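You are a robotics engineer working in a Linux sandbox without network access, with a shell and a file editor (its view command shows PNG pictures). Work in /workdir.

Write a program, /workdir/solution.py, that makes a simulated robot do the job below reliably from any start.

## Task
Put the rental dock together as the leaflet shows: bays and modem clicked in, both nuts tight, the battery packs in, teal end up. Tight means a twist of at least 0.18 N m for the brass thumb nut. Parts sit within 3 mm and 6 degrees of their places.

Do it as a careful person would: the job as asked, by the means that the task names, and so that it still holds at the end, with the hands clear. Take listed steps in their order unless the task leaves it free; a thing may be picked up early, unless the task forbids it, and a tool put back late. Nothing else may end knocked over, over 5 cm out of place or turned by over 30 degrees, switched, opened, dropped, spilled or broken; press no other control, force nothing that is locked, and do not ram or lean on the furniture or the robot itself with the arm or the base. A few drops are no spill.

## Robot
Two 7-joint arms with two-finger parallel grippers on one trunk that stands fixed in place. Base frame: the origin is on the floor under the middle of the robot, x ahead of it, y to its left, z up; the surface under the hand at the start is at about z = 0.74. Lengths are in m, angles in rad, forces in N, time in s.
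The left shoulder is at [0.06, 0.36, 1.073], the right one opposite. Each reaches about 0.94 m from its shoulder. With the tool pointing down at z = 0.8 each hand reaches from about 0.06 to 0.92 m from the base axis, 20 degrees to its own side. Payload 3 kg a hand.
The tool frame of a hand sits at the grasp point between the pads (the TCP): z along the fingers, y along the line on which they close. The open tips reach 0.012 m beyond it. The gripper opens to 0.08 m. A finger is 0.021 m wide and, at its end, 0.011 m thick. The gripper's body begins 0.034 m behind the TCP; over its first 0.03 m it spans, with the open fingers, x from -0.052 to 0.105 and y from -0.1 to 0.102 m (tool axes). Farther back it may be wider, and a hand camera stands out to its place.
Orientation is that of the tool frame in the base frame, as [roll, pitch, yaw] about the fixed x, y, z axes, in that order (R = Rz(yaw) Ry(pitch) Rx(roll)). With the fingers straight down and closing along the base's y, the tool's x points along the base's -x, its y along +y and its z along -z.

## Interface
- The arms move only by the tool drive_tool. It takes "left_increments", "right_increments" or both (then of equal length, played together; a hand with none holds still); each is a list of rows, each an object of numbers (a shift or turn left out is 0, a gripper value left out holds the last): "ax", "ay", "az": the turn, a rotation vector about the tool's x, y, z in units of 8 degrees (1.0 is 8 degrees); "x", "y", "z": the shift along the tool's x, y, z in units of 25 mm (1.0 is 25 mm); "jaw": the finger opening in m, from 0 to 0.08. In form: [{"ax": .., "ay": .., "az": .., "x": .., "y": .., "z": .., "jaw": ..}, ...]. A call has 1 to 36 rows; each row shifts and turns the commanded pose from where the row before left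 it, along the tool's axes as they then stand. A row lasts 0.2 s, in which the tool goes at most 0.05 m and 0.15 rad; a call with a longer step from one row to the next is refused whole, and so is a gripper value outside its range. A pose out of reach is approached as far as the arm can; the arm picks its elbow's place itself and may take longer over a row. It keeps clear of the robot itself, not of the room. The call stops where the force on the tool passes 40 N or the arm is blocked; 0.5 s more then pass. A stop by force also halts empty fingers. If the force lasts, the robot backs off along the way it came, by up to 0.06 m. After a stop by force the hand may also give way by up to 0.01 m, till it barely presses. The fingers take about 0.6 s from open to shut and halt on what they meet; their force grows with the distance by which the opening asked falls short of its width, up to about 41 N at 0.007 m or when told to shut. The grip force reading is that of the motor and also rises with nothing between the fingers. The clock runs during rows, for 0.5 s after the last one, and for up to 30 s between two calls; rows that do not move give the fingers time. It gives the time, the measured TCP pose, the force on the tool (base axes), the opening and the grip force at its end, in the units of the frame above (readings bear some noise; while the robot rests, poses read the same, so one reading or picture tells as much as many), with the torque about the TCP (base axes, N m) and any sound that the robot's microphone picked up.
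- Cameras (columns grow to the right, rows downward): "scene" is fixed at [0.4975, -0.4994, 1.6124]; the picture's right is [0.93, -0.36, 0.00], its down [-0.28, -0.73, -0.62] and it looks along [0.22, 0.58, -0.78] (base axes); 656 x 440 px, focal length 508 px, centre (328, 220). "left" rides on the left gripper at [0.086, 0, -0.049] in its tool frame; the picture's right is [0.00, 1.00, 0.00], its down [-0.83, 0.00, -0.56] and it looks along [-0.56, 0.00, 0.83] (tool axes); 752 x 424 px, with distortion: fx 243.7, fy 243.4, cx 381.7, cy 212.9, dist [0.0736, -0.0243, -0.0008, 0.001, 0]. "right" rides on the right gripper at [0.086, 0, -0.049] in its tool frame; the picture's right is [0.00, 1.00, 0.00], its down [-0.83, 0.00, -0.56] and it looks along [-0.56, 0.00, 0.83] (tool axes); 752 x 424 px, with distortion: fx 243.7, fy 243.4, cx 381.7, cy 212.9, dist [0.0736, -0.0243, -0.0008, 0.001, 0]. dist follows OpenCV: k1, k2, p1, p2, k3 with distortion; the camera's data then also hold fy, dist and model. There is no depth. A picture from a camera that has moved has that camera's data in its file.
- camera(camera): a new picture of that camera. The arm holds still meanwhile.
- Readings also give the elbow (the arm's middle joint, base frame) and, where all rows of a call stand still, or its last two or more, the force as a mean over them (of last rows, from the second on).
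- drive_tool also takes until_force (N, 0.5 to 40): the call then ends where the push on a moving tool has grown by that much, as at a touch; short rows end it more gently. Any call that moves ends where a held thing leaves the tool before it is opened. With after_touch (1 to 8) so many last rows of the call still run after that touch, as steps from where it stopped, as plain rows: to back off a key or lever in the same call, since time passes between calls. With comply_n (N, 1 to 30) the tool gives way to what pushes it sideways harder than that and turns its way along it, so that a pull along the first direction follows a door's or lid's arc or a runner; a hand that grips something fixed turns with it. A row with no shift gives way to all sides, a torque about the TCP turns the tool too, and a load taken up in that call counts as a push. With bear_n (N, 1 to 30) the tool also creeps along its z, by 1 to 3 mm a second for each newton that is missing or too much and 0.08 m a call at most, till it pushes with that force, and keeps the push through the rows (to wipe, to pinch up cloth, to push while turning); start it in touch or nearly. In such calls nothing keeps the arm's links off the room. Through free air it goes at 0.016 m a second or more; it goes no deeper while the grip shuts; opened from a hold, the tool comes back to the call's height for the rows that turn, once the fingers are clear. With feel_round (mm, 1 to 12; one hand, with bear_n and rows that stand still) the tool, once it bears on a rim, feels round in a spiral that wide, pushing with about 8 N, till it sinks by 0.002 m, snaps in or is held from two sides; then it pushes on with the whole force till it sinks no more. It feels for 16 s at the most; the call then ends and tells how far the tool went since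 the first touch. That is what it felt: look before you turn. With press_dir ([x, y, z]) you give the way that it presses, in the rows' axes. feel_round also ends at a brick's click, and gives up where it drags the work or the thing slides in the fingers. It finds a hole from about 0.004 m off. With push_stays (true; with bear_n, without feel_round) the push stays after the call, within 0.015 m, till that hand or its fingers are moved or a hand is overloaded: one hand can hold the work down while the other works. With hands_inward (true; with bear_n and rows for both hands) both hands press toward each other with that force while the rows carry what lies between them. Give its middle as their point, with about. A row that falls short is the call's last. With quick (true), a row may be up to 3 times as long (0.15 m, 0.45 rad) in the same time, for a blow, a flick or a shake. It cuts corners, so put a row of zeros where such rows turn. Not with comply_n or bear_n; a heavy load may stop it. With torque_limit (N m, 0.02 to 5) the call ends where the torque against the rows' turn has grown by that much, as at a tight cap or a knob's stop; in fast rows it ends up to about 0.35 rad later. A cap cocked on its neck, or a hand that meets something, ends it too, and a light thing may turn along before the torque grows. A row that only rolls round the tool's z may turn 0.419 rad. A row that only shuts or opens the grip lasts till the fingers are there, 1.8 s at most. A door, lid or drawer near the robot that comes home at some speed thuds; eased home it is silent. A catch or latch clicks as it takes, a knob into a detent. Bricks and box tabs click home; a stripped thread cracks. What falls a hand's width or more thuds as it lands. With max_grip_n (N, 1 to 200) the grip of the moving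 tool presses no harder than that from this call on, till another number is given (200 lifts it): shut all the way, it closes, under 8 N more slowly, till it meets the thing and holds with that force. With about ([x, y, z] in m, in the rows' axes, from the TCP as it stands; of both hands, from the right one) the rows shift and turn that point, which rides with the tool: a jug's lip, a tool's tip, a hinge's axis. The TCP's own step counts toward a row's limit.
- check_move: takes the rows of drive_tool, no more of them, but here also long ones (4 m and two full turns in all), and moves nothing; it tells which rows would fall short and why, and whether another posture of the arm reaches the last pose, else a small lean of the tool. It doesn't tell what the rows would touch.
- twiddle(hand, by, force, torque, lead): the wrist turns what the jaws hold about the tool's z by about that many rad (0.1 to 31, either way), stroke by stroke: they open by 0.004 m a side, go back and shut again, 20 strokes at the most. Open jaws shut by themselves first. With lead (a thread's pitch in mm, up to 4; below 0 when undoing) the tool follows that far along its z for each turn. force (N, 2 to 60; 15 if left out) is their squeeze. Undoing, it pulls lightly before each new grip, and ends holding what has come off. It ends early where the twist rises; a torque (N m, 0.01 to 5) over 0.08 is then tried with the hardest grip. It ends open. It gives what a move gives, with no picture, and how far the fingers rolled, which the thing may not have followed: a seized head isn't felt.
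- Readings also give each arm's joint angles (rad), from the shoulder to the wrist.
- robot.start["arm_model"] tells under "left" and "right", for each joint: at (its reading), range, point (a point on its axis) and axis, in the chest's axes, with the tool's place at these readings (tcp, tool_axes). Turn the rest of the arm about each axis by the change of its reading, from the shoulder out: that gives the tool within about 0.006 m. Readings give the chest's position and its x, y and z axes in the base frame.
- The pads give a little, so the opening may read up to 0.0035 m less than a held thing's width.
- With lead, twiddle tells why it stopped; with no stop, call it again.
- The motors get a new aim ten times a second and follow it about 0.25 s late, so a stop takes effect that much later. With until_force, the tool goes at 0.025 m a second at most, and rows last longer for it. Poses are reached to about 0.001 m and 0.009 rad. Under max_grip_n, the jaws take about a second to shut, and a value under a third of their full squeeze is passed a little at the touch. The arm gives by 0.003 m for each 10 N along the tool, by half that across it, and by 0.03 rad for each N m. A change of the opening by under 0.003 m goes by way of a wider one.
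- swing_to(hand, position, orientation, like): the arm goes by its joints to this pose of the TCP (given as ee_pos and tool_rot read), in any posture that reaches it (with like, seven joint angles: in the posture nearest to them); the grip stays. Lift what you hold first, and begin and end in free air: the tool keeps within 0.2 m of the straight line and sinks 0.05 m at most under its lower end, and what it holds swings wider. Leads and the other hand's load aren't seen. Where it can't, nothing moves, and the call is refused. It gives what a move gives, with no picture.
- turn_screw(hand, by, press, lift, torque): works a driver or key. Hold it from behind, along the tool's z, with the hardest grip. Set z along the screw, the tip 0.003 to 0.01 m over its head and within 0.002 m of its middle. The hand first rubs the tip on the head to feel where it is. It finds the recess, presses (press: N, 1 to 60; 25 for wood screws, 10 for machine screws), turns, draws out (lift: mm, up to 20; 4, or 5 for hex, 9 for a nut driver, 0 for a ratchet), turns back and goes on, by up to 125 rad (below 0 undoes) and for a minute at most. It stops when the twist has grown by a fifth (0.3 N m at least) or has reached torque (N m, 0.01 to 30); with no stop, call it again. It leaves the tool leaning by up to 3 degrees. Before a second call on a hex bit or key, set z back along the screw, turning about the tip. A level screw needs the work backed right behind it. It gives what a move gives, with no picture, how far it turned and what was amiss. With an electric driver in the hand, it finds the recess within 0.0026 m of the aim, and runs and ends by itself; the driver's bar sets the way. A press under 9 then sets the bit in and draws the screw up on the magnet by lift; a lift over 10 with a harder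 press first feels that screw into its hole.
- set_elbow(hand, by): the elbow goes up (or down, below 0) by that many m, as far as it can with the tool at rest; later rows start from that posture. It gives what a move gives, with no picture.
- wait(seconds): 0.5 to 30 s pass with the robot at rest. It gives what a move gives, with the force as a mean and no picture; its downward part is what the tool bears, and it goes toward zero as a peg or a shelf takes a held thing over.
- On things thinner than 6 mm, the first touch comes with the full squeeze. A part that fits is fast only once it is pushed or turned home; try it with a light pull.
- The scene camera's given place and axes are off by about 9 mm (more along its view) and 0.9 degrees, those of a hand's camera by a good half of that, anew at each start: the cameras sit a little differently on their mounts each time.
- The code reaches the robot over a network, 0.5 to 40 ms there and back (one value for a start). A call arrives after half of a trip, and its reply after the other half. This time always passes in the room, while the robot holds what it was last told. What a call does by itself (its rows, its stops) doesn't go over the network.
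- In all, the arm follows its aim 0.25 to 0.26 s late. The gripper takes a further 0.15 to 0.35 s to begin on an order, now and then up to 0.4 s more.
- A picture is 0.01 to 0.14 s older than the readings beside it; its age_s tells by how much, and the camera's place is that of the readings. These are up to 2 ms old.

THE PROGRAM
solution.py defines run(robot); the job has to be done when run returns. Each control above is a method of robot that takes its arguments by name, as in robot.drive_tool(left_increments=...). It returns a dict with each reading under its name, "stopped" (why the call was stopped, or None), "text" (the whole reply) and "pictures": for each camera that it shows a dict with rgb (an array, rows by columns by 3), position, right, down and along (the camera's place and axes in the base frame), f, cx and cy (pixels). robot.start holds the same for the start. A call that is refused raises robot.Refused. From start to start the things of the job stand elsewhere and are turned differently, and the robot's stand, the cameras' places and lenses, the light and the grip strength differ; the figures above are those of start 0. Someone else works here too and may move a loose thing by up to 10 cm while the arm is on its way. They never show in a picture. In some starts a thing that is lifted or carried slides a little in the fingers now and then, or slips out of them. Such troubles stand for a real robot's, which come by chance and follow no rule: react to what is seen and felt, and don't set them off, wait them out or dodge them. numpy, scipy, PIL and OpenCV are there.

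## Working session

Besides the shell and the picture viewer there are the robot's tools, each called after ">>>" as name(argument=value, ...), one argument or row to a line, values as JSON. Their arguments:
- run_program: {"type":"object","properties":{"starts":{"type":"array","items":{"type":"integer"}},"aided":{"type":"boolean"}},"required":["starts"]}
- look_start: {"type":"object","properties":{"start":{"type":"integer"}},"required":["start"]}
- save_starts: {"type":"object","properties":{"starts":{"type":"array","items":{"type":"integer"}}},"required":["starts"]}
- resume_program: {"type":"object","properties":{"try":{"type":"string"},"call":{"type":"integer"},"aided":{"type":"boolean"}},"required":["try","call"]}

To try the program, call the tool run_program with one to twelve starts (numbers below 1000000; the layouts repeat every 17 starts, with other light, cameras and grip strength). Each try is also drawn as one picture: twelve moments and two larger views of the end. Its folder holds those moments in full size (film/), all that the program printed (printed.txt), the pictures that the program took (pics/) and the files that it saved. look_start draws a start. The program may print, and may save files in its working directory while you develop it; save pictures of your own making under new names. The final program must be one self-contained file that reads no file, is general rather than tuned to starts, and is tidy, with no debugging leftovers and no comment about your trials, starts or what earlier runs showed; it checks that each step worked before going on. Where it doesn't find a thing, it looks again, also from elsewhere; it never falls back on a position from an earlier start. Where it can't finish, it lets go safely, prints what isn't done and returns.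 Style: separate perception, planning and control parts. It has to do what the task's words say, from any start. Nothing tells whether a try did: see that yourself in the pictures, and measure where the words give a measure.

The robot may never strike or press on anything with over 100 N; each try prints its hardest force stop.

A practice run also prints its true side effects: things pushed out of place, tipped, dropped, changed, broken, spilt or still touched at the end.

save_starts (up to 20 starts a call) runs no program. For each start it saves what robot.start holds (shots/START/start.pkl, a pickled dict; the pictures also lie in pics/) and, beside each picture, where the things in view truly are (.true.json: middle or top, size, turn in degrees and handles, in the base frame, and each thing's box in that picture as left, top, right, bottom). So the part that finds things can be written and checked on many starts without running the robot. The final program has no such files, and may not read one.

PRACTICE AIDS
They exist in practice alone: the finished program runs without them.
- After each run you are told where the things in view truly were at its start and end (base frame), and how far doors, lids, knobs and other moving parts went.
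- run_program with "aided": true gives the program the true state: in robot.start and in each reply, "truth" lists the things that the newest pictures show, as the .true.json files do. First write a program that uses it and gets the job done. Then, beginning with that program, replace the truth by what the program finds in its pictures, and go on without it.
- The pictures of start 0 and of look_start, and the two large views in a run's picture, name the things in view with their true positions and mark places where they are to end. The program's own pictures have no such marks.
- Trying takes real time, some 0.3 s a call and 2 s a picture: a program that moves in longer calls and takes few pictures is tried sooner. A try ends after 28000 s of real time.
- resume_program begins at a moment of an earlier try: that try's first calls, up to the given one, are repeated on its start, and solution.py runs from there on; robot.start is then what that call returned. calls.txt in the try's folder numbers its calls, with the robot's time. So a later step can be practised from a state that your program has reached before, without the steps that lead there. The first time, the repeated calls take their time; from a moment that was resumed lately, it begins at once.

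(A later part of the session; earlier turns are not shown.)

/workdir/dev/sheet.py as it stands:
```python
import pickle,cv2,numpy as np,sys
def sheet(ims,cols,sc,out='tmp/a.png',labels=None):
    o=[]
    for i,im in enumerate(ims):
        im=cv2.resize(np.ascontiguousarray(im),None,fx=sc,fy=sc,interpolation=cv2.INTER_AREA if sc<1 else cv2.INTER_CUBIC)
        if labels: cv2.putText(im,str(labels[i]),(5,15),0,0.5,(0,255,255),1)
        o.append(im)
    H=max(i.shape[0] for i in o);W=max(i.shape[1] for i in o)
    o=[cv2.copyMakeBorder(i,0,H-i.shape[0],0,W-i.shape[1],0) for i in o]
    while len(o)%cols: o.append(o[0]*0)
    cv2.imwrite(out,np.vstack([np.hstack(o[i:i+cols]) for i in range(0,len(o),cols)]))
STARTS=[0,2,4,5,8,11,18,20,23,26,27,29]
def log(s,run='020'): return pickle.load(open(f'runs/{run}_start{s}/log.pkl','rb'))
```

>>> run_program(
  starts=[54,55,56,57,58,59,60,61],
  aided=true,
)

```text
start 54: the program ran to its end; ended at 800 s after 547 calls; force stops 0; side effects: none; picture: runs/029_start54/film.png
truly, at the start (base frame, m): dock cover middle [0.82, -0.04, 0.771], turned -90.0 degrees; rent sign middle [0.815, -0.3, 0.803], turned -90.0 degrees; slim battery pack middle [0.625, -0.22, 0.808], turned -90.0 degrees; slim battery pack middle [0.625, -0.275, 0.808], turned -90.0 degrees; slim battery pack middle [0.625, -0.33, 0.808], turned -90.0 degrees; charging bay middle [0.882, 0.176, 0.773], turned -37.0 degrees; charging bay middle [0.545, 0.022, 0.773], turned 177.0 degrees; charging bay middle [0.777, 0.254, 0.773], turned 66.0 degrees; modem plug middle [0.697, 0.339, 0.763], turned -131.0 degrees; brass thumb nut middle [0.609, 0.334, 0.756], turned -17.0 degrees; brass thumb nut middle [0.531, 0.136, 0.756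], turned 82.0 degrees; rental dock case middle [0.65, -0.04, 0.783], turned -90.0 degrees; rental dock board middle [0.735, -0.04, 0.758], turned -90.0 degrees
truly, at the end (base frame, m): dock cover middle [0.82, -0.04, 0.771], turned -90.0 degrees; rent sign middle [0.815, -0.3, 0.803], turned -90.0 degrees; slim battery pack middle [0.625, -0.22, 0.808], turned -90.0 degrees; slim battery pack middle [0.625, -0.275, 0.808], turned -90.0 degrees; slim battery pack middle [0.625, -0.33, 0.808], turned -90.0 degrees; charging bay middle [0.636, -0.04, 0.785], turned -90.0 degrees; charging bay middle [0.636, 0.005, 0.785], turned -90.0 degrees; charging bay middle [0.564, 0.26, 0.76], turned 7.0 degrees; modem plug middle [0.697, 0.339, 0.763], turned -131.0 degrees; brass thumb nut middle [0.609, 0.334, 0.756], turned -17.0 degrees; brass thumb nut middle [0.531, 0.136, 0.756], turned 82.0 degrees; rental dock case middle [0.651, -0.04, 0.783], turned -90.0 degrees; rental dock board middle [0.735, -0.04, 0.758], turned -90.0 degrees
bay 1: the bay slipped out of the fingers
bay 2: the bay slipped out of the fingers
bay 3: the bay slipped out of the fingers
bay 3: the bay does not go into its place
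bay 3: the bay does not come up with the hand as it should
bay 3: the bay does not come up with the hand as it should
bay 3: something has changed round the bay
bay 3: the bay has moved
bay 3: the right arm did not get where it was sent (None)
bay 3: the right arm did not get where it was sent (None)
bay 3: the right arm did not get where it was sent (None)
bay 3: the right arm did not get where it was sent (None)
Stopped: the bay 3 could not be fitted
Stopped: the right arm did not get where it was sent (None)
Not done: bay 3, modem, cover, nut 1, nut 2, sign, pack 2, pack 1, pack 3

start 55: the program crashed; ended at 164 s after 120 calls; force stops 0; side effects: none; picture: runs/029_start55/film.png
truly, at the start (base frame, m): dock cover middle [0.849, 0.022, 0.769], turned -102.0 degrees; rent sign middle [0.815, -0.35, 0.803], turned -90.0 degrees; slim battery pack middle [0.625, -0.27, 0.808], turned -90.0 degrees; slim battery pack middle [0.625, -0.325, 0.808], turned -90.0 degrees; slim battery pack middle [0.625, -0.38, 0.808], turned -90.0 degrees; charging bay middle [0.8, 0.205, 0.773], turned 141.0 degrees; charging bay middle [0.703, 0.276, 0.773], turned 38.0 degrees; charging bay middle [0.556, 0.14, 0.773], turned -46.0 degrees; modem plug middle [0.638, 0.258, 0.763], turned 6.0 degrees; brass thumb nut middle [0.632, 0.111, 0.756], turned -159.0 degrees; brass thumb nut middle [0.539, 0.068, 0.756], turned -51.0 degrees; rental dock case middle [0.65, -0.09, 0.783], turned -90.0 degrees; rental dock board middle [0.735, -0.09, 0.758], turned -90.0 degrees
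truly, at the end (base frame, m): dock cover middle [0.849, 0.022, 0.769], turned -102.0 degrees; slim battery pack middle [0.625, -0.27, 0.808], turned -90.0 degrees; slim battery pack middle [0.625, -0.325, 0.808], turned -90.0 degrees; slim battery pack middle [0.625, -0.38, 0.808], turned -90.0 degrees; charging bay middle [0.8, 0.205, 0.773], turned 141.0 degrees; charging bay middle [0.703, 0.276, 0.773], turned 38.0 degrees; charging bay middle [0.635, -0.036, 0.782], turned -90.0 degrees; modem plug middle [0.638, 0.258, 0.763], turned 6.0 degrees; brass thumb nut middle [0.632, 0.111, 0.756], turned -159.0 degrees; brass thumb nut middle [0.539, 0.068, 0.756], turned -51.0 degrees; rental dock case middle [0.65, -0.09, 0.783], turned -90.0 degrees; rental dock board middle [0.735, -0.09, 0.758], turned -90.0 degrees
bay 1: the bay slipped out of the fingers
Traceback (most recent call last):
  File "solution.py", line 1926, in run
    try: _run(_Robot(robot))
         ~~~~^^^^^^^^^^^^^^^
  File "solution.py", line 1831, in run
    stage()
    ~~~~~^^
  File "solution.py", line 1816, in work
    self.carry_out(step)
    ~~~~~~~~~~~~~~^^^^^^
  File "solution.py", line 1958, in _c
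    try: _co(j,step)
         ~~~^^^^^^^^
  File "solution.py", line 1790, in carry_out
    if self.advance(step):
       ~~~~~~~~~~~~^^^^^^
  File "solution.py", line 1871, in f
    try: r=g(self,*a,**k)
           ~^^^^^^^^^^^^^
  File "solution.py", line 1749, in advance
    transfer = self.choose(step)
  File "solution.py", line 1871, in f
    try: r=g(self,*a,**k)
           ~^^^^^^^^^^^^^
  File "solution.py", line 1603, in choose
    transfer = self.first_feasible(plans(world, movers, goal, hand_costs, self.shunned))
  File "solution.py", line 1578, in first_feasible
    for transfer in transfers:
                    ^^^^^^^^^
  File "solution.py", line 1212, in plans
    options = [option for planner in planners for option in planner.options(hand_costs) if option[0] < most]
                                                            ~~~~~~~~~~~~~~~^^^^^^^^^^^^
  File "solution.py", line 1193, in options
    onward += [0.3 * np.linalg.norm((station.poses[0] - self.thing.pose)[:3, 3]) for station in stations]
numpy._core._exceptions._UFuncOutputCastingError: Cannot cast ufunc 'add' output from dtype('float64') to dtype('int64') with casting rule 'same_kind'

start 56: the program ran to its end; ended at 1090 s after 765 calls; force stops 0; side effects: none; picture: runs/029_start56/film.png
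truly, at the start (base frame, m): dock cover middle [0.87, -0.04, 0.771], turned -90.0 degrees; rent sign middle [0.865, -0.3, 0.803], turned -90.0 degrees; slim battery pack middle [0.675, -0.22, 0.808], turned -90.0 degrees; slim battery pack middle [0.675, -0.275, 0.808], turned -90.0 degrees; slim battery pack middle [0.675, -0.33, 0.808], turned -90.0 degrees; charging bay middle [0.904, 0.171, 0.773], turned -118.0 degrees; charging bay middle [0.635, 0.328, 0.773], turned 129.0 degrees; charging bay middle [0.615, 0.165, 0.773], turned 19.0 degrees; modem plug middle [0.713, 0.124, 0.763], turned -56.0 degrees; brass thumb nut middle [0.824, 0.316, 0.756], turned -53.0 degrees; brass thumb nut middle [0.751, 0.294, 0.756], turned -41.0 degrees; rental dock case middle [0.7, -0.04, 0.783], turned -90.0 degrees; rental dock board middle [0.785, -0.04, 0.758], turned -90.0 degrees
truly, at the end (base frame, m): dock cover middle [0.698, -0.039, 0.807], turned -90.0 degrees; rent sign middle [0.747, -0.039, 0.855], turned 91.0 degrees; slim battery pack middle [0.682, -0.04, 0.828], turned -90.0 degrees; slim battery pack middle [0.683, 0.006, 0.828], turned -92.0 degrees; slim battery pack middle [0.683, -0.085, 0.828], turned -90.0 degrees; charging bay middle [0.683, -0.084, 0.785], turned -90.0 degrees; charging bay middle [0.683, -0.039, 0.785], turned 90.0 degrees; charging bay middle [0.683, 0.006, 0.785], turned -91.0 degrees; brass thumb nut middle [0.682, -0.134, 0.815], turned 150.0 degrees; brass thumb nut middle [0.683, 0.056, 0.815], turned -115.0 degrees
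bay 2: the bay slipped out of the fingers
bay 3: the bay slipped out of the fingers
modem: the modem slipped out of the fingers
nut 1: the nut slipped out of the fingers
sign: the sign slipped out of the fingers
The dock is put together.

start 57: the program ran to its end; ended at 4845 s after 2822 calls; force stops 0; side effects: none; picture: runs/029_start57/film.png
truly, at the start (base frame, m): dock cover middle [0.836, -0.021, 0.771], turned 112.0 degrees; rent sign middle [0.815, -0.3, 0.803], turned -90.0 degrees; slim battery pack middle [0.625, -0.22, 0.808], turned -90.0 degrees; slim battery pack middle [0.625, -0.275, 0.808], turned -90.0 degrees; slim battery pack middle [0.625, -0.33, 0.808], turned -90.0 degrees; charging bay middle [0.552, 0.299, 0.773], turned -104.0 degrees; charging bay middle [0.798, 0.242, 0.773], turned 110.0 degrees; charging bay middle [0.646, 0.127, 0.773], turned -126.0 degrees; modem plug middle [0.582, 0.217, 0.763], turned 84.0 degrees; brass thumb nut middle [0.853, 0.157, 0.756], turned 165.0 degrees; brass thumb nut middle [0.655, 0.296, 0.756], turned -129.0 degrees; rental dock case middle [0.65, -0.04, 0.783], turned -90.0 degrees; rental dock board middle [0.735, -0.04, 0.758], turned -90.0 degrees
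truly, at the end (base frame, m): dock cover middle [0.652, -0.036, 0.807], turned -92.0 degrees; rent sign middle [0.697, -0.037, 0.855], turned 88.0 degrees; slim battery pack middle [0.636, -0.081, 0.828], turned -92.0 degrees; slim battery pack middle [0.637, -0.036, 0.828], turned -92.0 degrees; slim battery pack middle [0.691, 0.059, 0.811], turned 88.0 degrees; charging bay middle [0.637, -0.036, 0.785], turned -92.0 degrees; charging bay middle [0.638, 0.009, 0.785], turned 88.0 degrees; charging bay middle [0.636, -0.081, 0.785], turned 88.0 degrees; brass thumb nut middle [0.634, -0.131, 0.808], turned 32.0 degrees; brass thumb nut middle [0.64, 0.059, 0.815], turned -50.0 degrees
bay 1: the bay slipped out of the fingers
bay 2: the bay slipped out of the fingers
bay 3: the bay slipped out of the fingers
cover: the cover slipped out of the fingers
nut 2: the nut slipped out of the fingers
nut 2: the nut does not come up with the hand as it should
nut 2: the nut slipped out of the fingers
nut 2: the nut does not come up with the hand as it should
nut 2: the nut does not come up with the hand as it should
nut 2: the nut does not come up with the hand as it should
sign: the sign slipped out of the fingers
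pack 2: the pack slipped out of the fingers
pack 2: the pack has moved
pack 1: something has changed round the pack
pack 1: the pack slipped out of the fingers
pack 1: something has changed round the pack
pack 1: the right hand touched something where it should be free
pack 1: the pack slipped out of the fingers
pack 1: the pack has moved
pack 1: the pack has moved
pack 1: the right hand touched something where it should be free
pack 1: the right hand touched something where it should be free
pack 1: the right hand touched something where it should be free
pack 1: the right hand touched something where it should be free
pack 1: the right hand touched something where it should be free
pack 3: the pack slipped out of the fingers
pack 3: something has changed round the pack
pack 3: no hand can get at a pack
pack 3: no hand can get at a pack
pack 3: no hand can get at a pack
pack 3: no hand can get at a pack
pack 3: no hand can get at a pack
pack 3: no hand can get at a pack
pack 3: no hand can get at a pack
pack 3: no hand can get at a pack
pack 3: no hand can get at a pack
pack 3: no hand can get at a pack
The dock is put together.

start 58: the program ran to its end; ended at 1553 s after 997 calls; force stops 0; side effects: none; picture: runs/029_start58/film.png
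truly, at the start (base frame, m): dock cover middle [0.82, 0.06, 0.771], turned -90.0 degrees; rent sign middle [0.815, -0.2, 0.803], turned -90.0 degrees; slim battery pack middle [0.625, -0.12, 0.808], turned -90.0 degrees; slim battery pack middle [0.625, -0.175, 0.808], turned -90.0 degrees; slim battery pack middle [0.625, -0.23, 0.808], turned -90.0 degrees; charging bay middle [0.86, 0.297, 0.773], turned 143.0 degrees; charging bay middle [0.615, 0.252, 0.773], turned 5.0 degrees; charging bay middle [0.773, 0.364, 0.773], turned -145.0 degrees; modem plug middle [0.838, 0.219, 0.763], turned -98.0 degrees; brass thumb nut middle [0.652, 0.419, 0.756], turned 107.0 degrees; brass thumb nut middle [0.744, 0.289, 0.756], turned 6.0 degrees; rental dock case middle [0.65, 0.06, 0.783], turned -90.0 degrees; rental dock board middle [0.735, 0.06, 0.758], turned -90.0 degrees
truly, at the end (base frame, m): dock cover middle [0.651, 0.059, 0.807], turned -90.0 degrees; rent sign middle [0.703, 0.059, 0.855], turned -90.0 degrees; slim battery pack middle [0.637, 0.06, 0.828], turned -90.0 degrees; slim battery pack middle [0.636, 0.013, 0.828], turned 90.0 degrees; slim battery pack middle [0.637, 0.104, 0.828], turned -89.0 degrees; charging bay middle [0.636, 0.014, 0.785], turned -90.0 degrees; charging bay middle [0.636, 0.104, 0.785], turned 90.0 degrees; charging bay middle [0.636, 0.059, 0.785], turned -90.0 degrees; brass thumb nut middle [0.636, -0.036, 0.815], turned -25.0 degrees; brass thumb nut middle [0.636, 0.154, 0.815], turned -66.0 degrees
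bay 2: the bay slipped out of the fingers
bay 3: the bay slipped out of the fingers
cover: the cover slipped out of the fingers
nut 2: the nut slipped out of the fingers
sign: the sign slipped out of the fingers
pack 2: the pack slipped out of the fingers
pack 2: the pack does not come up with the hand as it should
pack 2: the pack does not go into its place
pack 1: the pack slipped out of the fingers
pack 3: the pack has moved
pack 3: the pack slipped out of the fingers
The dock is put together.

start 59: the program ran to its end; ended at 4826 s after 2921 calls; force stops 1, the hardest at 48 N; side effects: none; picture: runs/029_start59/film.png
truly, at the start (base frame, m): dock cover middle [0.846, -0.153, 0.771], turned -104.0 degrees; rent sign middle [0.815, -0.4, 0.803], turned -90.0 degrees; slim battery pack middle [0.625, -0.32, 0.808], turned -90.0 degrees; slim battery pack middle [0.625, -0.375, 0.808], turned -90.0 degrees; slim battery pack middle [0.625, -0.43, 0.808], turned -90.0 degrees; charging bay middle [0.658, 0.229, 0.773], turned -157.0 degrees; charging bay middle [0.558, 0.087, 0.773], turned 100.0 degrees; charging bay middle [0.623, 0.155, 0.773], turned -93.0 degrees; modem plug middle [0.532, -0.066, 0.763], turned 157.0 degrees; brass thumb nut middle [0.583, 0.208, 0.756], turned 131.0 degrees; brass thumb nut middle [0.55, 0.146, 0.756], turned 157.0 degrees; rental dock case middle [0.65, -0.14, 0.783], turned -90.0 degrees; rental dock board middle [0.735, -0.14, 0.758], turned -90.0 degrees
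truly, at the end (base frame, m): dock cover middle [0.653, -0.085, 0.807], turned -91.0 degrees; rent sign middle [0.704, -0.087, 0.855], turned -91.0 degrees; slim battery pack middle [0.638, -0.082, 0.828], turned -91.0 degrees; slim battery pack middle [0.62, -0.249, 0.782], turned 89.0 degrees; slim battery pack middle [0.625, -0.373, 0.808], turned -90.0 degrees; charging bay middle [0.637, -0.085, 0.785], turned -91.0 degrees; charging bay middle [0.636, -0.131, 0.785], turned -91.0 degrees; charging bay middle [0.638, -0.041, 0.785], turned -91.0 degrees; brass thumb nut middle [0.635, -0.181, 0.815], turned 0.0 degrees; brass thumb nut middle [0.639, 0.009, 0.815], turned 113.0 degrees
bay 1: the bay slipped out of the fingers
bay 2: the bay slipped out of the fingers
bay 3: the bay slipped out of the fingers
modem: the modem slipped out of the fingers
cover: the cover slipped out of the fingers
pack 2: the pack slipped out of the fingers
pack 2: the right arm did not get where it was sent (stopped in row 19 (right hand): the force on the tool passed its limit at 48 N (the readings are from after the stop); the commanded pose is now the measured one)
pack 2: the dock is not where it was
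pack 2: the pack does not go into its place
pack 2: the dock is not where it was
pack 2: the dock is not where it was
pack 2: the dock is not where it was
pack 2: the dock is not where it was
pack 2: the dock is not where it was
pack 2: the dock is not where it was
pack 2: the dock is not where it was
pack 2: the dock is not where it was
pack 1: the dock is not where it was
pack 1: the dock is not where it was
pack 1: the dock is not where it was
pack 1: the dock is not where it was
pack 1: the dock is not where it was
pack 1: the dock is not where it was
pack 1: the dock is not where it was
pack 1: the dock is not where it was
pack 1: the dock is not where it was
pack 1: the dock is not where it was
pack 1: the dock is not where it was
pack 1: the dock is not where it was
pack 3: the pack slipped out of the fingers
pack 3: the dock is not where it was
pack 3: the dock is not where it was
pack 3: the dock is not where it was
pack 3: the dock is not where it was
pack 3: the dock is not where it was
pack 3: the dock is not where it was
pack 3: the dock is not where it was
pack 3: the dock is not where it was
pack 3: the dock is not where it was
pack 3: the dock is not where it was
pack 3: the dock is not where it was
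The dock is put together.

start 60: the program ran to its end; ended at 3927 s after 2491 calls; force stops 22, the hardest at 65 N; side effects: dock modem on the floor; dock bank is still touched; picture: runs/029_start60/film.png
truly, at the start (base frame, m): dock cover middle [0.82, -0.04, 0.771], turned -90.0 degrees; rent sign middle [0.815, -0.3, 0.803], turned -90.0 degrees; slim battery pack middle [0.625, -0.22, 0.808], turned -90.0 degrees; slim battery pack middle [0.625, -0.275, 0.808], turned -90.0 degrees; slim battery pack middle [0.625, -0.33, 0.808], turned -90.0 degrees; charging bay middle [0.527, 0.191, 0.773], turned 5.0 degrees; charging bay middle [0.542, -0.052, 0.773], turned 150.0 degrees; charging bay middle [0.859, 0.206, 0.773], turned 88.0 degrees; modem plug middle [0.576, 0.303, 0.763], turned 96.0 degrees; brass thumb nut middle [0.692, 0.266, 0.756], turned -166.0 degrees; brass thumb nut middle [0.755, 0.15, 0.756], turned 8.0 degrees; rental dock case middle [0.65, -0.04, 0.783], turned -90.0 degrees; rental dock board middle [0.735, -0.04, 0.758], turned -90.0 degrees
truly, at the end (base frame, m): dock cover middle [0.653, -0.016, 0.807], turned -91.0 degrees; rent sign middle [0.697, -0.016, 0.855], turned -91.0 degrees; slim battery pack middle [0.639, -0.013, 0.829], turned -91.0 degrees; slim battery pack middle [0.626, -0.22, 0.808], turned 90.0 degrees; slim battery pack middle [0.627, -0.222, 0.928], turned -90.0 degrees; charging bay middle [0.638, -0.016, 0.786], turned -91.0 degrees; charging bay middle [0.639, 0.028, 0.785], turned -91.0 degrees; charging bay middle [0.637, -0.062, 0.785], turned 89.0 degrees; brass thumb nut middle [0.636, -0.112, 0.815], turned -165.0 degrees; brass thumb nut middle [0.639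, 0.078, 0.815], turned -25.0 degrees; rental dock case middle [0.653, -0.017, 0.783], turned -91.0 degrees; rental dock board middle [0.735, -0.04, 0.758], turned -90.0 degrees
ot where it was
pack 1: the pack slipped out of the fingers
pack 1: the dock is not where it was
pack 1: the right arm did not get where it was sent (stopped in row 17 (right hand): the force on the tool passed its limit at 48 N (the readings are from after the stop); the commanded pose is now the measured one)
pack 1: the right arm did not get where it was sent (stopped in row 10 (right hand): the force on the tool passed its limit at 45 N (the readings are from after the stop); the commanded pose is now the measured one)
pack 1: the right arm did not get where it was sent (stopped in row 10 (right hand): the force on the tool passed its limit at 40 N (the readings are from after the stop); the commanded pose is now the measured one)
pack 1: the right arm did not get where it was sent (stopped in row 10 (right hand): the force on the tool passed its limit at 41 N (the readings are from after the stop); the commanded pose is now the measured one)
pack 1: the right arm did not get where it was sent (stopped in row 10 (right hand): the force on the tool passed its limit at 40 N (the readings are from after the stop); the commanded pose is now the measured one)
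pack 1: the right arm did not get where it was sent (stopped in row 10 (right hand): the force on the tool passed its limit at 65 N (the readings are from after the stop); the commanded pose is now the measured one)
pack 1: the right arm did not get where it was sent (stopped in row 10 (right hand): the force on the tool passed its limit at 57 N (the readings are from after the stop); the commanded pose is now the measured one)
pack 1: the right arm did not get where it was sent (stopped in row 10 (right hand): the force on the tool passed its limit at 40 N (the readings are from after the stop); the commanded pose is now the measured one)
pack 1: the right arm did not get where it was sent (stopped in row 10 (right hand): the force on the tool passed its limit at 40 N (the readings are from after the stop); the commanded pose is now the measured one)
Stopped: the right arm did not get where it was sent (stopped in row 10 (right hand): the force on the tool passed its limit at 40 N (the readings are from after the stop); the commanded pose is now the measured one)
Stopped: the right arm did not get where it was sent (stopped in row 10 (right hand): the force on the tool passed its limit at 40 N (the readings are from after the stop); the commanded pose is now the measured one)
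Not done: pack 1, pack 3

start 61: the program ran to its end; ended at 4693 s after 2785 calls; force stops 11, the hardest at 43 N; side effects: none; picture: runs/029_start61/film.png
truly, at the start (base frame, m): dock cover middle [0.82, 0.06, 0.771], turned -90.0 degrees; rent sign middle [0.815, -0.2, 0.803], turned -90.0 degrees; slim battery pack middle [0.625, -0.12, 0.808], turned -90.0 degrees; slim battery pack middle [0.625, -0.175, 0.808], turned -90.0 degrees; slim battery pack middle [0.625, -0.23, 0.808], turned -90.0 degrees; charging bay middle [0.568, 0.277, 0.773], turned -3.0 degrees; charging bay middle [0.669, 0.301, 0.773], turned 88.0 degrees; charging bay middle [0.818, 0.364, 0.773], turned -161.0 degrees; modem plug middle [0.607, 0.272, 0.763], turned -60.0 degrees; brass thumb nut middle [0.9, 0.206, 0.756], turned 166.0 degrees; brass thumb nut middle [0.529, 0.192, 0.756], turned 85.0 degrees; rental dock case middle [0.65, 0.06, 0.783], turned -90.0 degrees; rental dock board middle [0.735, 0.06, 0.758], turned -90.0 degrees
truly, at the end (base frame, m): dock cover middle [0.651, 0.06, 0.807], turned -90.0 degrees; rent sign middle [0.702, 0.06, 0.855], turned -90.0 degrees; slim battery pack middle [0.635, 0.06, 0.828], turned -90.0 degrees; slim battery pack middle [0.636, 0.105, 0.828], turned -90.0 degrees; slim battery pack middle [0.635, 0.015, 0.828], turned -89.0 degrees; charging bay middle [0.636, 0.105, 0.785], turned 90.0 degrees; charging bay middle [0.636, 0.06, 0.785], turned 90.0 degrees; charging bay middle [0.635, 0.015, 0.785], turned 90.0 degrees; brass thumb nut middle [0.635, -0.035, 0.815], turned 72.0 degrees; brass thumb nut middle [0.636, 0.155, 0.812], turned 125.0 degrees
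ol passed its limit at 40 N (the readings are from after the stop); the commanded pose is now the measured one)
pack 1: the right arm did not get where it was sent (stopped in row 18 (right hand): the force on the tool passed its limit at 40 N (the readings are from after the stop); the commanded pose is now the measured one)
pack 1: the right arm did not get where it was sent (stopped in row 18 (right hand): the force on the tool passed its limit at 40 N (the readings are from after the stop); the commanded pose is now the measured one)
pack 1: the right arm did not get where it was sent (stopped in row 18 (right hand): the force on the tool passed its limit at 42 N (the readings are from after the stop); the commanded pose is now the measured one)
pack 1: the right arm did not get where it was sent (stopped in row 18 (right hand): the force on the tool passed its limit at 40 N (the readings are from after the stop); the commanded pose is now the measured one)
pack 1: the right arm did not get where it was sent (stopped in row 18 (right hand): the force on the tool passed its limit at 41 N (the readings are from after the stop); the commanded pose is now the measured one)
pack 1: the right arm did not get where it was sent (stopped in row 19 (right hand): the force on the tool passed its limit at 40 N (the readings are from after the stop); the commanded pose is now the measured one)
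pack 1: the right arm did not get where it was sent (stopped in row 19 (right hand): the force on the tool passed its limit at 40 N (the readings are from after the stop); the commanded pose is now the measured one)
pack 1: the right arm did not get where it was sent (stopped in row 18 (right hand): the force on the tool passed its limit at 40 N (the readings are from after the stop); the commanded pose is now the measured one)
pack 1: the right arm did not get where it was sent (stopped in row 18 (right hand): the force on the tool passed its limit at 43 N (the readings are from after the stop); the commanded pose is now the measured one)
pack 3: the pack slipped out of the fingers
pack 3: no hand can get at a pack
pack 3: no hand can get at a pack
pack 3: no hand can get at a pack
pack 3: no hand can get at a pack
pack 3: no hand can get at a pack
pack 3: no hand can get at a pack
pack 3: no hand can get at a pack
pack 3: no hand can get at a pack
pack 3: no hand can get at a pack
pack 3: no hand can get at a pack
pack 3: no hand can get at a pack
The dock is put together.
```

```bash
cd /workdir; python dev/brief.py 029_start54 | head -90
```

```text
86 94 calib True err(0.5 0.8 0.1) y0 tilt0.0/0 (0.79 0.80)
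86 94 stock#0 15 views 49s missing []
104 137 INJECT drop at row 0 of 18 travel (0.546 0.020 0.814)
106 143 TROUBLE in lower the bay slipped out of the fingers
108 147 hunt [0.63555561 0.00595432 0.82193417]
123 166 stock#5 3 views 5s missing []
162 217 inspect (-0.4 0.1 0.4) tilt 0.2
178 236 INJECT drop at row 8 of 17 travel (0.778 0.256 0.813)
180 243 TROUBLE in lower the bay slipped out of the fingers
182 247 hunt [ 0.63650928 -0.04008818 0.82217281]
196 266 stock#20 3 views 3s missing []
196 266 bay (0.704 0.109 0.764) 0.93 err(0.1 1.2 0.1) y-1 tilt81.8/80
233 324 inspect (-0.1 -0.4 -0.1) tilt 1.1
234 324 plan left bay RELAY to (0.590 0.121 0.749) t0 from (0.704 0.109 0.764) t82 w70 o78 lean 0.5/0.9 yaw -1.7/0.8 cost 0.50 14s
250 351 INJECT drop at row 6 of 32 travel (0.704 0.109 0.805)
251 351 drive l (0.5912 0.1229 0.8215) F (0.6 0.6 0.7) T-0.02 w 0.076 heard: thud
252 360 TROUBLE in lower the bay slipped out of the fingers
254 364 hunt [0.58837386 0.11990266 0.79867673]
267 379 stock#34 3 views 3s missing []
267 379 bay (0.690 0.107 0.760) 0.98 err(0.4 0.6 0.2) y-35 tilt90.0/90
268 379 plan left bay RELAY to (0.595 0.261 0.760) t90 from (0.690 0.107 0.760) t90 w70 o78 lean 0.2/0.2 yaw -1.5/-3.1 cost 0.60 12s
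362 523 TROUBLE in lower the bay does not go into its place
383 547 hunt [ 0.63623334 -0.0844163 0.7602606 ]
398 566 stock#58 3 views 0s missing []
404 577 follow#59 bay ok 0.44/275 d (0.6 -0.3 -0.0) (-0.0 -0.0 -0.2) err(-0.1 0.5 0.6) y-0 tilt0.0/180
408 582 follow#60 bay ok 0.44/542 d (0.0 0.1 -0.0) (-0.0 -0.0 0.0) err(-0.1 0.6 0.6) y-0 tilt0.0/180
416 593 follow#61 bay held LOST 0.35/217 d (0.0 0.0 0.0) (0.0 0.0 0.0) err(0.5 0.1 0.4) y-0 tilt0.1/179
420 603 TROUBLE in pick the bay does not come up with the hand as it should
422 606 hunt [0.67312226 0.19980384 0.77430874]
436 620 stock#63 3 views 0s missing []
441 627 follow#64 bay ok 0.45/273 d (-0.3 0.7 -2.0) (-0.3 -0.2 0.6) err(-0.2 0.5 -0.7) y0 tilt0.8/180
447 634 follow#65 bay ok 0.45/541 d (0.2 -0.2 0.9) (0.4 0.2 -0.0) err(0.0 0.3 0.2) y0 tilt0.5/180
454 644 follow#66 bay held LOST 0.24/215 d (0.0 0.0 0.0) (0.0 0.0 0.0) err(-0.5 -0.1 -0.0) y0 tilt0.4/180
458 654 TROUBLE in pick the bay does not come up with the hand as it should
460 658 hunt [0.67564988 0.20064458 0.77307875]
473 675 stock#68 3 views 0s missing []
478 680 follow#69 bay LOST 0.33/303 d (0.0 0.0 0.0) (0.0 0.0 0.0) err(-0.4 0.6 0.1) y-0 tilt0.4/180
478 680 TROUBLE in approach something has changed round the bay
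480 684 hunt [0.67547642 0.20060511 0.79807812]
493 700 stock#71 3 views 4s missing []
493 700 bay (0.676 0.201 0.774) 0.89 err(0.1 1.4 0.6) y-0 tilt180.0/180
494 700 plan left bay RELAY to (0.595 0.261 0.760) t90 from (0.676 0.201 0.774) t180 w70 o78 lean 1.1/0.4 yaw 1.6/-3.1 cost 0.90 19s
514 740 follow#74 bay held ok 0.88/50 d (0.0 1.3 2.4) (-0.1 -0.0 -0.0) err(0.2 0.9 7.4) y0 tilt179.8/176
518 752 follow#75 bay held ok 0.77/30 d (0.6 -0.1 -3.5) (-1.3 0.1 0.0) err(7.4 -0.2 -2.1) y4 tilt91.6/86
524 757 follow#76 bay held ok 0.74/42 d (-0.5 0.0 2.9) (0.3 -0.0 0.0) err(7.3 0.0 -0.0) y-1 tilt89.9/85
533 766 check left hand would fall short: row 6, 7, 8, 9 (row 6: joint 2, 5 at its end (1 is at the shoulder); short by 0.002 m and 0.052 rad; another posture of the arm 
534 766 check left hand would fall short: row 6, 7, 8 (row 6: joint 2, 5 at its end (1 is at the shoulder); short by 0.002 m and 0.052 rad; another posture of the arm rea
540 790 follow#77 bay ok 0.64/227 d (-9.3 -0.6 -0.0) (-0.0 -2.1 -0.0) err(-3.0 0.1 0.2) y-5 tilt90.0/90
540 790 TROUBLE in approach the bay has moved
542 795 hunt [0.54272453 0.26075996 0.76387064]
543 796 TROUBLE in hunt the right arm did not get where it was sent (None)
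543 796 hunt None
544 797 TROUBLE in hunt the right arm did not get where it was sent (None)
544 797 hunt None
545 798 TROUBLE in hunt the right arm did not get where it was sent (None)
545 798 hunt None
546 799 TROUBLE in hunt the right arm did not get where it was sent (None)
546 799 GAVE UP bay 3
547 800 TROUBLE in leave the right arm did not get where it was sent (None)
547 800 end real 1181
```

```bash
cd /workdir && cat dev/lib.py dev/raw.py dev/s1.py dev/f1.py
```

```text
import glob,pickle,sys,time,os
for f in sorted(glob.glob('/workdir/src/[0-4]*.py')): exec(compile(open(f).read(),f,'exec'))
sys.path.insert(0,'/workdir/dev')
from sheet import sheet,STARTS,log
np.set_printoptions(suppress=True,linewidth=200,precision=2)
def toolpose(r,h):
    T=shift(r[h+'_ee_pos']); T[:3,:3]=Rotation.from_euler('xyz',r[h+'_tool_rot']).as_matrix(); return T
def mkview(e,cams):
    h=e[1]; v=View(e[2]['pictures'][h],cams[h],[Thing(finger_shape(e[3][h+'_width'],1.5),toolpose(e[3],h))]); v.hand=h; v.name=e[0]; v.truth=e[2].get('truth'); v.tool=toolpose(e[3],h); return v
def vec(T): return np.r_[T[:3,3]*1e3,np.degrees(Rotation.from_matrix(T[:3,:3]).as_rotvec())]
def overlay(v,things,others=(),sc=2,crop=None,match=True):
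    im=cv2.resize((255*(np.clip(v.rgb,0,255)/255)**0.8).astype(np.uint8)[...,::-1],None,fx=sc,fy=sc,interpolation=cv2.INTER_CUBIC)
    allp=[]
    for t in things:
        l=outline(t,v,[o for o in list(things)+list(others) if o is not t]); o,f=find_edges(v,l,2); allp+=list(l.pixels)
        for p,ok in zip(l.pixels,f&(abs(o)<1)): cv2.circle(im,tuple(int(x) for x in np.round(((p+0.5)*sc-0.5)*4)),5,(0,255,0) if ok else (0,0,255),-1,cv2.LINE_AA,2)
    if crop:
        if not allp: allp=[v.project(things[0].middle)]
        c=(np.min(allp,0)+np.max(allp,0))/2*sc; im=cv2.getRectSubPix(im,crop,(round(c[0])+.5,round(c[1])+.5))
    return im[::-1,::-1]
def tru(T,name): return [t for t in T if name in t['name']]
from scipy.spatial import cKDTree
def edge_points(shape,pose,eye):
    edges=shape.edges
    to_eye = unit(apply(inverse(pose), eye) - edges.point)
    corner = edges.first + edges.second
    a,b = dot(edges.first, to_eye) > 0, dot(edges.second, to_eye) > 0
    across = unit(np.cross(edges.along, to_eye)); across[dot(across, corner) < 0] *= -1
    return apply(pose, edges.point + edges.radius[:, None] * np.where((a&b)[:,None], unit(corner), across))
def measure(mk,P,groups,free,pspread=(1,1,1,1,1,1),vsig=None,iters=5,reach=2,sig=1.0,verbose=True):
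    """groups: list of (thing, views, others). per-group pose, optional per-view pose, shared shape params"""
    P=dict(P); P0=dict(P); keys=list(free); K=len(keys)
    for it in range(iters):
        S=mk(P); Sd=[mk({**P,k:P[k]+1e-4}) for k in keys]; sg=[1]*K
        for i,k in enumerate(keys):
            if len(Sd[i].edges.point)!=len(S.edges.point): Sd[i]=mk({**P,k:P[k]-1e-4}); sg[i]=-1
        H=np.eye(K)/sig**2; g=-np.array([P[k]-P0[k] for k in keys])/sig**2; back=[]; allr=[]
        for thing,views,others in groups:
            thing.shape=S; n=6+(6*len(views) if vsig is not None else 0); A=[];B=[];r=[]
            for j,v in enumerate(views):
                l=outline(thing,v,others); o,f=find_edges(v,l,reach)
                if not f.any(): continue
                pts,px,nn,o=l.points[f],l.pixels[f],l.normals[f],o[f]; eye=v.pose[:3,3]; nn=nn/dot(nn,nn)[:,None]
                E=edge_points(S,thing.pose,eye); idx=cKDTree(E).query(pts)[1]
                G=np.stack([dot(v.project(pts+1e-5*a)-px,nn)/1e-5 for a in (X,Y,Z)],-1)
                A.append(np.stack([dot(G,edge_points(s,thing.pose,eye)[idx]-E[idx])/1e-4*q for s,q in zip(Sd,sg)],-1) if K else np.zeros((len(o),0)))
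                b=np.zeros((len(o),n)); b[:,:3]=G*1e-3; b[:,3:6]=np.cross(pts-thing.middle,G)*np.pi/180
                if vsig is not None:
                    R=v.pose[:3,:3]; b[:,6+6*j:9+6*j]=-G@R*1e-3; b[:,9+6*j:12+6*j]=-np.cross(pts-eye,G)@R*np.pi/180
                B.append(b); r.append(o)
            if not r: back.append(None); continue
            A=np.vstack(A);B=np.vstack(B);r=np.concatenate(r); w=1/(1+(r/(0.45*reach))**2)**2; allr.append(r)
            pri=np.r_[np.array(pspread,float)**-2,np.tile(np.array(vsig,float)**-2,len(views)) if vsig is not None else []]
            x0=np.r_[np.zeros(6),np.concatenate([getattr(v,'dev',np.zeros(6)) for v in views]) if vsig is not None else []]
            C=np.linalg.inv(B.T@(B*w[:,None])+np.diag(pri)); AB=A.T@(B*w[:,None]); gb=B.T@(w*r)-pri*x0
            H+=A.T@(A*w[:,None])-AB@C@AB.T; g+=A.T@(w*r)-AB@C@gb; back.append((C,AB,gb))
        d=np.linalg.solve(H,g) if K else np.zeros(0)
        for k,x in zip(keys,d): P[k]+=x
        sc=np.array([1e-3]*3+[np.pi/180]*3)
        for (thing,views,others),bk in zip(groups,back):
            if bk is None: continue
            C,AB,gb=bk; x=C@(gb-AB.T@d); m=shift(thing.middle)
            thing.pose=m@nudge(x[:6]*sc)@inverse(m)@thing.pose
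            if vsig is not None:
                for j,v in enumerate(views):
                    v.dev=getattr(v,'dev',np.zeros(6))+x[6+6*j:12+6*j]; v.reported=v.reported@nudge(x[6+6*j:12+6*j]*sc)
        r=np.concatenate(allr)
        if verbose: print(it,len(r),'median',np.median(abs(r)).round(3),'<1px',(abs(r)<1).mean().round(3))
    if verbose: print({k:round(float(P[k]),2) for k in keys})
    for g_ in groups: g_[0].shape=mk(P)
    return P
def dataset(starts=STARTS,run='020'):
    M=pickle.load(open('/workdir/tmp/mounts.pkl','rb')); D={}
    for s in starts:
        L=log(s,run); cams={h:Camera() for h in ('left','right')}
        for h in cams: cams[h].mount=M[s][h]
        V=[mkview(e,cams) for e in L[1:] if e[1]!='scene']
        T=L[0][2]['truth']; c=tru(T,'case')[0]['centre']
        D[s]=dict(V=V,cams=cams,T=T,true=shift([c[0],c[1],0.748]),L=L)
    return D
def bundle(mk,P,groups,free,pspread=(1,1,1,1,1,1),vsig=(.2,.2,.2,.03,.03,.03),isig=(3,3,3,3,.02),iters=5,reach=2,sig=1.0,verbose=True):
    """like measure but with per camera mount + intrinsics"""
    P=dict(P); P0=dict(P); keys=list(free); K=len(keys); sc=np.array([1e-3]*3+[np.pi/180]*3)
    for it in range(iters):
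        S=mk(P); Sd=[mk({**P,k:P[k]+1e-4}) for k in keys]; sg=[1]*K
        for i,k in enumerate(keys):
            if len(Sd[i].edges.point)!=len(S.edges.point): Sd[i]=mk({**P,k:P[k]-1e-4}); sg[i]=-1
        H=np.eye(K)/sig**2; g=-np.array([P[k]-P0[k] for k in keys])/sig**2; back=[]; allr=[]
        for thing,views,others in groups:
            cams=list(dict.fromkeys(v.camera for v in views))
            thing.shape=S; n=6+6*len(views)+11*len(cams); A=[];B=[];r=[]; c0=6+6*len(views)
            for j,v in enumerate(views):
                l=outline(thing,v,others); o,f=find_edges(v,l,reach)
                if not f.any(): continue
                pts,px,nn,o=l.points[f],l.pixels[f],l.normals[f],o[f]; eye=v.pose[:3,3]; nn=nn/dot(nn,nn)[:,None]
                E=edge_points(S,thing.pose,eye); idx=cKDTree(E).query(pts)[1]
                G=np.stack([dot(v.project(pts+1e-5*a)-px,nn)/1e-5 for a in (X,Y,Z)],-1)
                A.append(np.stack([dot(G,edge_points(s,thing.pose,eye)[idx]-E[idx])/1e-4*q for s,q in zip(Sd,sg)],-1) if K else np.zeros((len(o),0)))
                b=np.zeros((len(o),n)); b[:,:3]=G*1e-3; b[:,3:6]=np.cross(pts-thing.middle,G)*np.pi/180
                R=v.pose[:3,:3]; b[:,6+6*j:9+6*j]=-G@R*1e-3; b[:,9+6*j:12+6*j]=-np.cross(pts-eye,G)@R*np.pi/180
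                k=c0+11*cams.index(v.camera); b[:,k:k+6]=b[:,6+6*j:12+6*j]
                u=(px-v.centre)/v.focal
                b[:,k+6]=dot(u,nn); b[:,k+7]=u[:,1]*nn[:,1]*0.01; b[:,k+8:k+10]=nn; b[:,k+10]=dot(u,nn)*dot(u,u)*v.focal[0]
                B.append(b); r.append(o)
            A=np.vstack(A);B=np.vstack(B);r=np.concatenate(r); w=1/(1+(r/(0.45*reach))**2)**2; allr.append(r)
            pri=np.r_[np.array(pspread,float)**-2,np.tile(np.array(vsig,float)**-2,len(views)),np.tile(np.r_[[10]*3,[1]*3,isig]**-2.,len(cams))]
            x0=np.r_[np.zeros(6),np.concatenate([getattr(v,'dev',np.zeros(6)) for v in views]),np.concatenate([np.r_[np.zeros(6),getattr(c,'dev',np.zeros(5))] for c in cams])]
            C=np.linalg.inv(B.T@(B*w[:,None])+np.diag(pri)); AB=A.T@(B*w[:,None]); gb=B.T@(w*r)-pri*x0
            H+=A.T@(A*w[:,None])-AB@C@AB.T; g+=A.T@(w*r)-AB@C@gb; back.append((C,AB,gb,cams,c0))
        d=np.linalg.solve(H,g) if K else np.zeros(0)
        for k,x in zip(keys,d): P[k]+=x
        for (thing,views,others),bk in zip(groups,back):
            C,AB,gb,cams,c0=bk; x=C@(gb-AB.T@d); m=shift(thing.middle)
            thing.pose=m@nudge(x[:6]*sc)@inverse(m)@thing.pose
            for j,v in enumerate(views):
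                v.dev=getattr(v,'dev',np.zeros(6))+x[6+6*j:12+6*j]; v.reported=v.reported@nudge(x[6+6*j:12+6*j]*sc)
                y=x[c0+11*cams.index(v.camera):][6:11]; v.focal=v.focal+y[0]+[0,0.01*y[1]]; v.centre=v.centre+y[2:4]; v.distortion=v.distortion+[y[4],0,0,0,0]
            for j,c in enumerate(cams):
                y=x[c0+11*j:][:11]; c.mount=c.mount@nudge(y[:6]*sc); c.dev=getattr(c,'dev',np.zeros(5))+y[6:]
        r=np.concatenate(allr)
        if verbose and it in(0,iters-1): print(it,len(r),'median',np.median(abs(r)).round(3),'<1px',(abs(r)<1).mean().round(3))
    if verbose: print({k:round(float(P[k]),2) for k in keys})
    for g_ in groups: g_[0].shape=mk(P)
    return P
def truth_things(d,S):
    out={}
    off=d.get('off',np.zeros(3))
    for t in d['T']:
        k=[k for k in ('case','cover','bay','plug','nut','sign','pack') if k in t['name']]
        if not k: continue
        k={'plug':'modem'}.get(k[0],k[0]); sh=S[k]
        c=np.array(t['centre'],float); 
        th=Thing(sh,shift([c[0],c[1],t['foot_top_z'][0]]+off)@turn(Z*np.radians(t['yaw']+90))); th.tilt=t['tilt']
        out.setdefault(k,[]).append(th)
    out['board']=[Thing(S['board'],d['true']@shift(off))]
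    return out
def shapes(): return {k:globals()[k.upper()] for k in ('case','cover','bay','modem','nut','sign','pack','board')}
def scenes(D,S):
    for d in D.values():
        case=Thing(S['case'],d['true'].copy()); refine(case,d['V'],[],np.array([.002,.002,.002,1e-4,1e-4,.01]),(2,2))
        d['off']=(case.pose-d['true'])[:3,3]*[1,1,0]; d['th']=truth_things(d,S); d['all']=sum(d['th'].values(),[])
def near(d,t,dist=0.33): return [v for v in d['V'] if np.linalg.norm(v.pose[:3,3]-t.middle)<dist and v.contains(v.project(t.middle),10)]
import json
NAMES={'case':CASE,'cover':COVER,'bay':BAY,'plug':MODEM,'nut':NUT,'sign':SIGN,'pack':PACK}
def true_world(s):
    th={}
    for c in ['scene','left','right']:
        for t in json.load(open(f'/workdir/shots/{s%17}/pics/000_{c}.true.json'))['things']: th[(t['name'],tuple(t['centre']))]=t
    w=World()
    for t in th.values():
        k=t['name'].split()[-1]
        if k not in NAMES: continue
        part=NAMES[k]; c=t['centre']; z=t['foot_top_z'][0]
        x=Thing(part,shift([c[0],c[1],z if part is not COVER else 0.758])@turn(Z*np.radians(t['yaw']+90)))
        if part is NUT and t['tilt']>10:
            x.pose=shift(c)@turn(Z*np.radians(t['yaw']+90))@turn(Y*np.radians(t['tilt']))@shift(-part.middle)
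        if part is CASE: w.case=x; w.board=Thing(BOARD,x.pose)
        else: w.loose.append(x)
    return w
SH={'case':CASE,'cover':COVER,'bay':BAY,'modem':MODEM,'nut':NUT,'sign':SIGN,'pack':PACK,'board':BOARD}
class Run:
    def __init__(s,name):
        s.dir=f'/workdir/runs/{name}'; s.d=pickle.load(open(s.dir+'/dev.pkl','rb'))
        s.files=[f for f in sorted(glob.glob(s.dir+'/pics/*.png'),key=lambda f:int(os.path.basename(f).split('_')[0])) if not os.path.basename(f).startswith('000')]
        s.cams={h:Camera() for h in SHOULDERS}
        for h in s.cams: s.cams[h].mount=s.d['mounts'][h]
    def view(s,i):
        e=s.d['views'][i]; f=s.files[e['pic']-1] if e['pic'] else f"{s.dir}/pics/000_{e['side']}.png"
        assert e['side'] in f,(f,e['side'])
        s.cams[e['side']].gain=e['gain']
        v=View(dict(e['data'],rgb=cv2.imread(f)[...,::-1]),s.cams[e['side']],[Thing(finger_shape(e['opening'],1.5),e['tool'])]); v.truth=e['truth']; v.tool=e['tool']; v.file=f; v.side=e['side']
        return v
    def world(s,x):
        w=World(); w.board=Thing(BOARD,x['board']); w.case=Thing(CASE,x['case']); w.loose=[Thing(SH[n],p) for n,p in x['loose']]; w.built={k:Thing(SH[n],p) for k,(n,p) in x['built'].items()}; return w
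    def follow(s,k):
        c=s.d['follows'][k]; w=s.world(c['world']); return w,(w.around()[c['index']] if 'index' in c else None),[s.view(i) for i in c['views']],c

def fitted(R,k):
    w,t,V,c=R.follow(k); g=[t,*w.built.values()] if t is w.case else [t]; ch=c['after']@inverse(t.pose)
    for x in g: x.pose=ch@x.pose
    return w,t,V,c
def edge_stats(groups,reach=3,minn=30):
    st={}
    for t,V,O in groups:
        e=t.shape.edges
        for v in V:
            l=outline(t,v,O)
            if not len(l.points): continue
            o,f=find_edges(v,l,reach); eye=v.pose[:3,3]; idx=cKDTree(edge_points(t.shape,t.pose,eye)).query(l.points)[1]
            _,faces=edge_aspect(e,apply(inverse(t.pose),eye)); mm=o*np.linalg.norm(l.normals,axis=1)*np.linalg.norm(l.points-eye,axis=1)/v.focal[0]*1e3
            for i,oo,ff,m in zip(idx,o,f,mm):
                c=t.shape.corners[i]*1e3; s=e.solid[i]; a=abs(e.along[i]).argmax(); d=e.first[i]+e.second[i]
                if t.shape.rounds[s]: key=(MATERIALS[t.shape.materials[s]],'r%.1f'%((t.shape.highs-t.shape.lows)[s,0]*500),'side' if a==2 else 'z%.1f'%c[2],int(faces[i]))
                else: key=(MATERIALS[t.shape.materials[s]],'xyz'[a],' '.join('%s%.1f%s'%('xyz'[b],abs(c[b]),'+' if d[b]*c[b]>0 else '-') for b in range(3) if b!=a),int(faces[i]))
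                st.setdefault(key,[]).append((ff,ff and abs(oo)<1.2,m))
    for k in sorted(st):
        a=np.array(st[k],float)
        if len(a)>=minn: print(*k,'n',len(a),'found %.2f ok %.2f'%(a[:,0].mean(),a[:,1].mean()),'off',np.percentile(a[a[:,0]>0,2],[25,50,75]) if a[:,0].any() else '')
def ortho(v,w,z,x0,x1,y0,y1,s,tick=20):
    xx,yy=np.meshgrid(np.arange(x1,x0,-1/s),np.arange(y1,y0,-1/s),indexing='ij')
    P=apply(w.board.pose,np.dstack([xx,yy,xx*0+z])*MM)
    im=cv2.remap(v.rgb,v.project(P).astype(np.float32),None,cv2.INTER_CUBIC).clip(0,255).astype(np.uint8)[...,::-1].copy()
    for x in range(x0//tick*tick,x1,tick): cv2.putText(im,str(x),(0,int((x1-x)*s)),0,0.35,(0,0,255)); cv2.line(im,(0,int((x1-x)*s)),(30,int((x1-x)*s)),(0,0,255))
    for y in range(y0//tick*tick,y1,tick): cv2.putText(im,str(y),(int((y1-y)*s),10),0,0.35,(0,0,255)); cv2.line(im,(int((y1-y)*s),0),(int((y1-y)*s),20),(0,0,255))
    return im
# raw.py RUN k [k..] : raw crops + overlays for follow k
exec(open('dev/lib.py').read())
ims=[];lab=[]; sc=float(os.environ.get('SC',3)); W,H=map(int,os.environ.get('WH','780,620').split(','))
for a in sys.argv[1:]:
    if '_' in a: R=Run(a); continue
    w,t,V,c=R.follow(int(a))
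    g=[t,*w.built.values()] if t is w.case else [t]
    ch=c['after']@inverse(t.pose)
    for x in g: x.pose=ch@x.pose
    ims.append(overlay(V[-1],g,[o for o in w.around() if o not in g],sc,(W,H))); lab.append(a)
sheet(ims,max(1,1600//W),1,labels=lab)
# s1.py RUN [k...] redo stock-takings offline
exec(open('dev/lib.py').read())
def err(t,T):
    nm={'modem':'plug'}.get(t.shape.name,t.shape.name); c=[x for x in T if x['name'].endswith(nm)]
    if not c: return ''
    x=min(c,key=lambda x:np.linalg.norm(np.array(x['centre'])-t.middle))
    e=(t.middle-x['centre'])*1e3; dt=abs(np.degrees(tilt(t.pose))-x['tilt'])
    return ('ok' if abs(e).max()<2 and dt<4 else 'BAD %s'%e.round(0))+(' t%.0f/%s'%(np.degrees(tilt(t.pose)),x['tilt']) if x['tilt'] or dt>1 else '')
_search=search; VERB=os.environ.get('V')
def search(part,views,others,area,terrain,tumbled=False):
    t0=time.time(); r=_search(part,views,others,area,terrain,tumbled); T=[x for v in views for x in v.truth]
    if VERB or tumbled: print('    ',part.name,'tumbled' if tumbled else 'flat','%.0fs'%(time.time()-t0),['%.2f %s'%(q,err(t,T)) for q,t in sorted(r,key=lambda s:-s[0])[:int(VERB or 2)]])
    return r
if __name__=='__main__':
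  for name in sys.argv[1].split(','):
    R=Run(name); ks=[int(a) for a in sys.argv[2:]]
    for k,c in enumerate(R.d['follows']):
        if 'stock' not in c or (ks and k not in ks): continue
        w,_,V,c=R.follow(k); old=list(w.loose); t0=time.time(); w.take_stock(V); T=[x for v in V for x in v.truth]
        print(name,k,len(V),'views %.0fs'%(time.time()-t0),'dropped',[t.shape.name for t in old if t not in w.loose],'missing',[p.name for p in w.missing()],'new',[t.shape.name+' '+err(t,T) for t in w.loose if t not in old],flush=True)
# f1.py RUN [filter]: redo follows offline with errors vs truth
exec(open('dev/lib.py').read())
R=Run(sys.argv[1]); ks=[int(a) for a in sys.argv[2:]]
def err(t,T):
    nm={'modem':'plug'}.get(t.shape.name,t.shape.name); c=[x for x in T if x['name'].endswith(nm)]
    if not c: return ''
    x=min(c,key=lambda x:np.linalg.norm(np.array(x['centre'])-t.middle))
    return 'err %s tilt %.1f/%s'%(((t.middle-x['centre'])*1e3).round(1),np.degrees(tilt(t.pose)),x['tilt'])
for k,c in enumerate(R.d['follows']):
    if 'index' not in c or (ks and k not in ks): continue
    w,t,V,c=R.follow(k); sp=c['spread']
    if not isinstance(sp,(list,tuple)):
        if np.allclose(sp,GRIPPED): sp=(SLIDING,GRIPPED); c['frame']=hanging(c['frame'])
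        else: sp=[sp]
    t0=time.time(); ok=w.follow(t,V,sp,c['frame']); dt=time.time()-t0
    g=[t,*w.built.values()] if t is w.case else [t]
    print(k,t.shape.name,'held' if c['frame'] is not None else '',ok,'%.2f'%share(g,V,[o for o in w.around() if o not in g]),err(t,V[-1].truth),'%.1fs'%dt)
```

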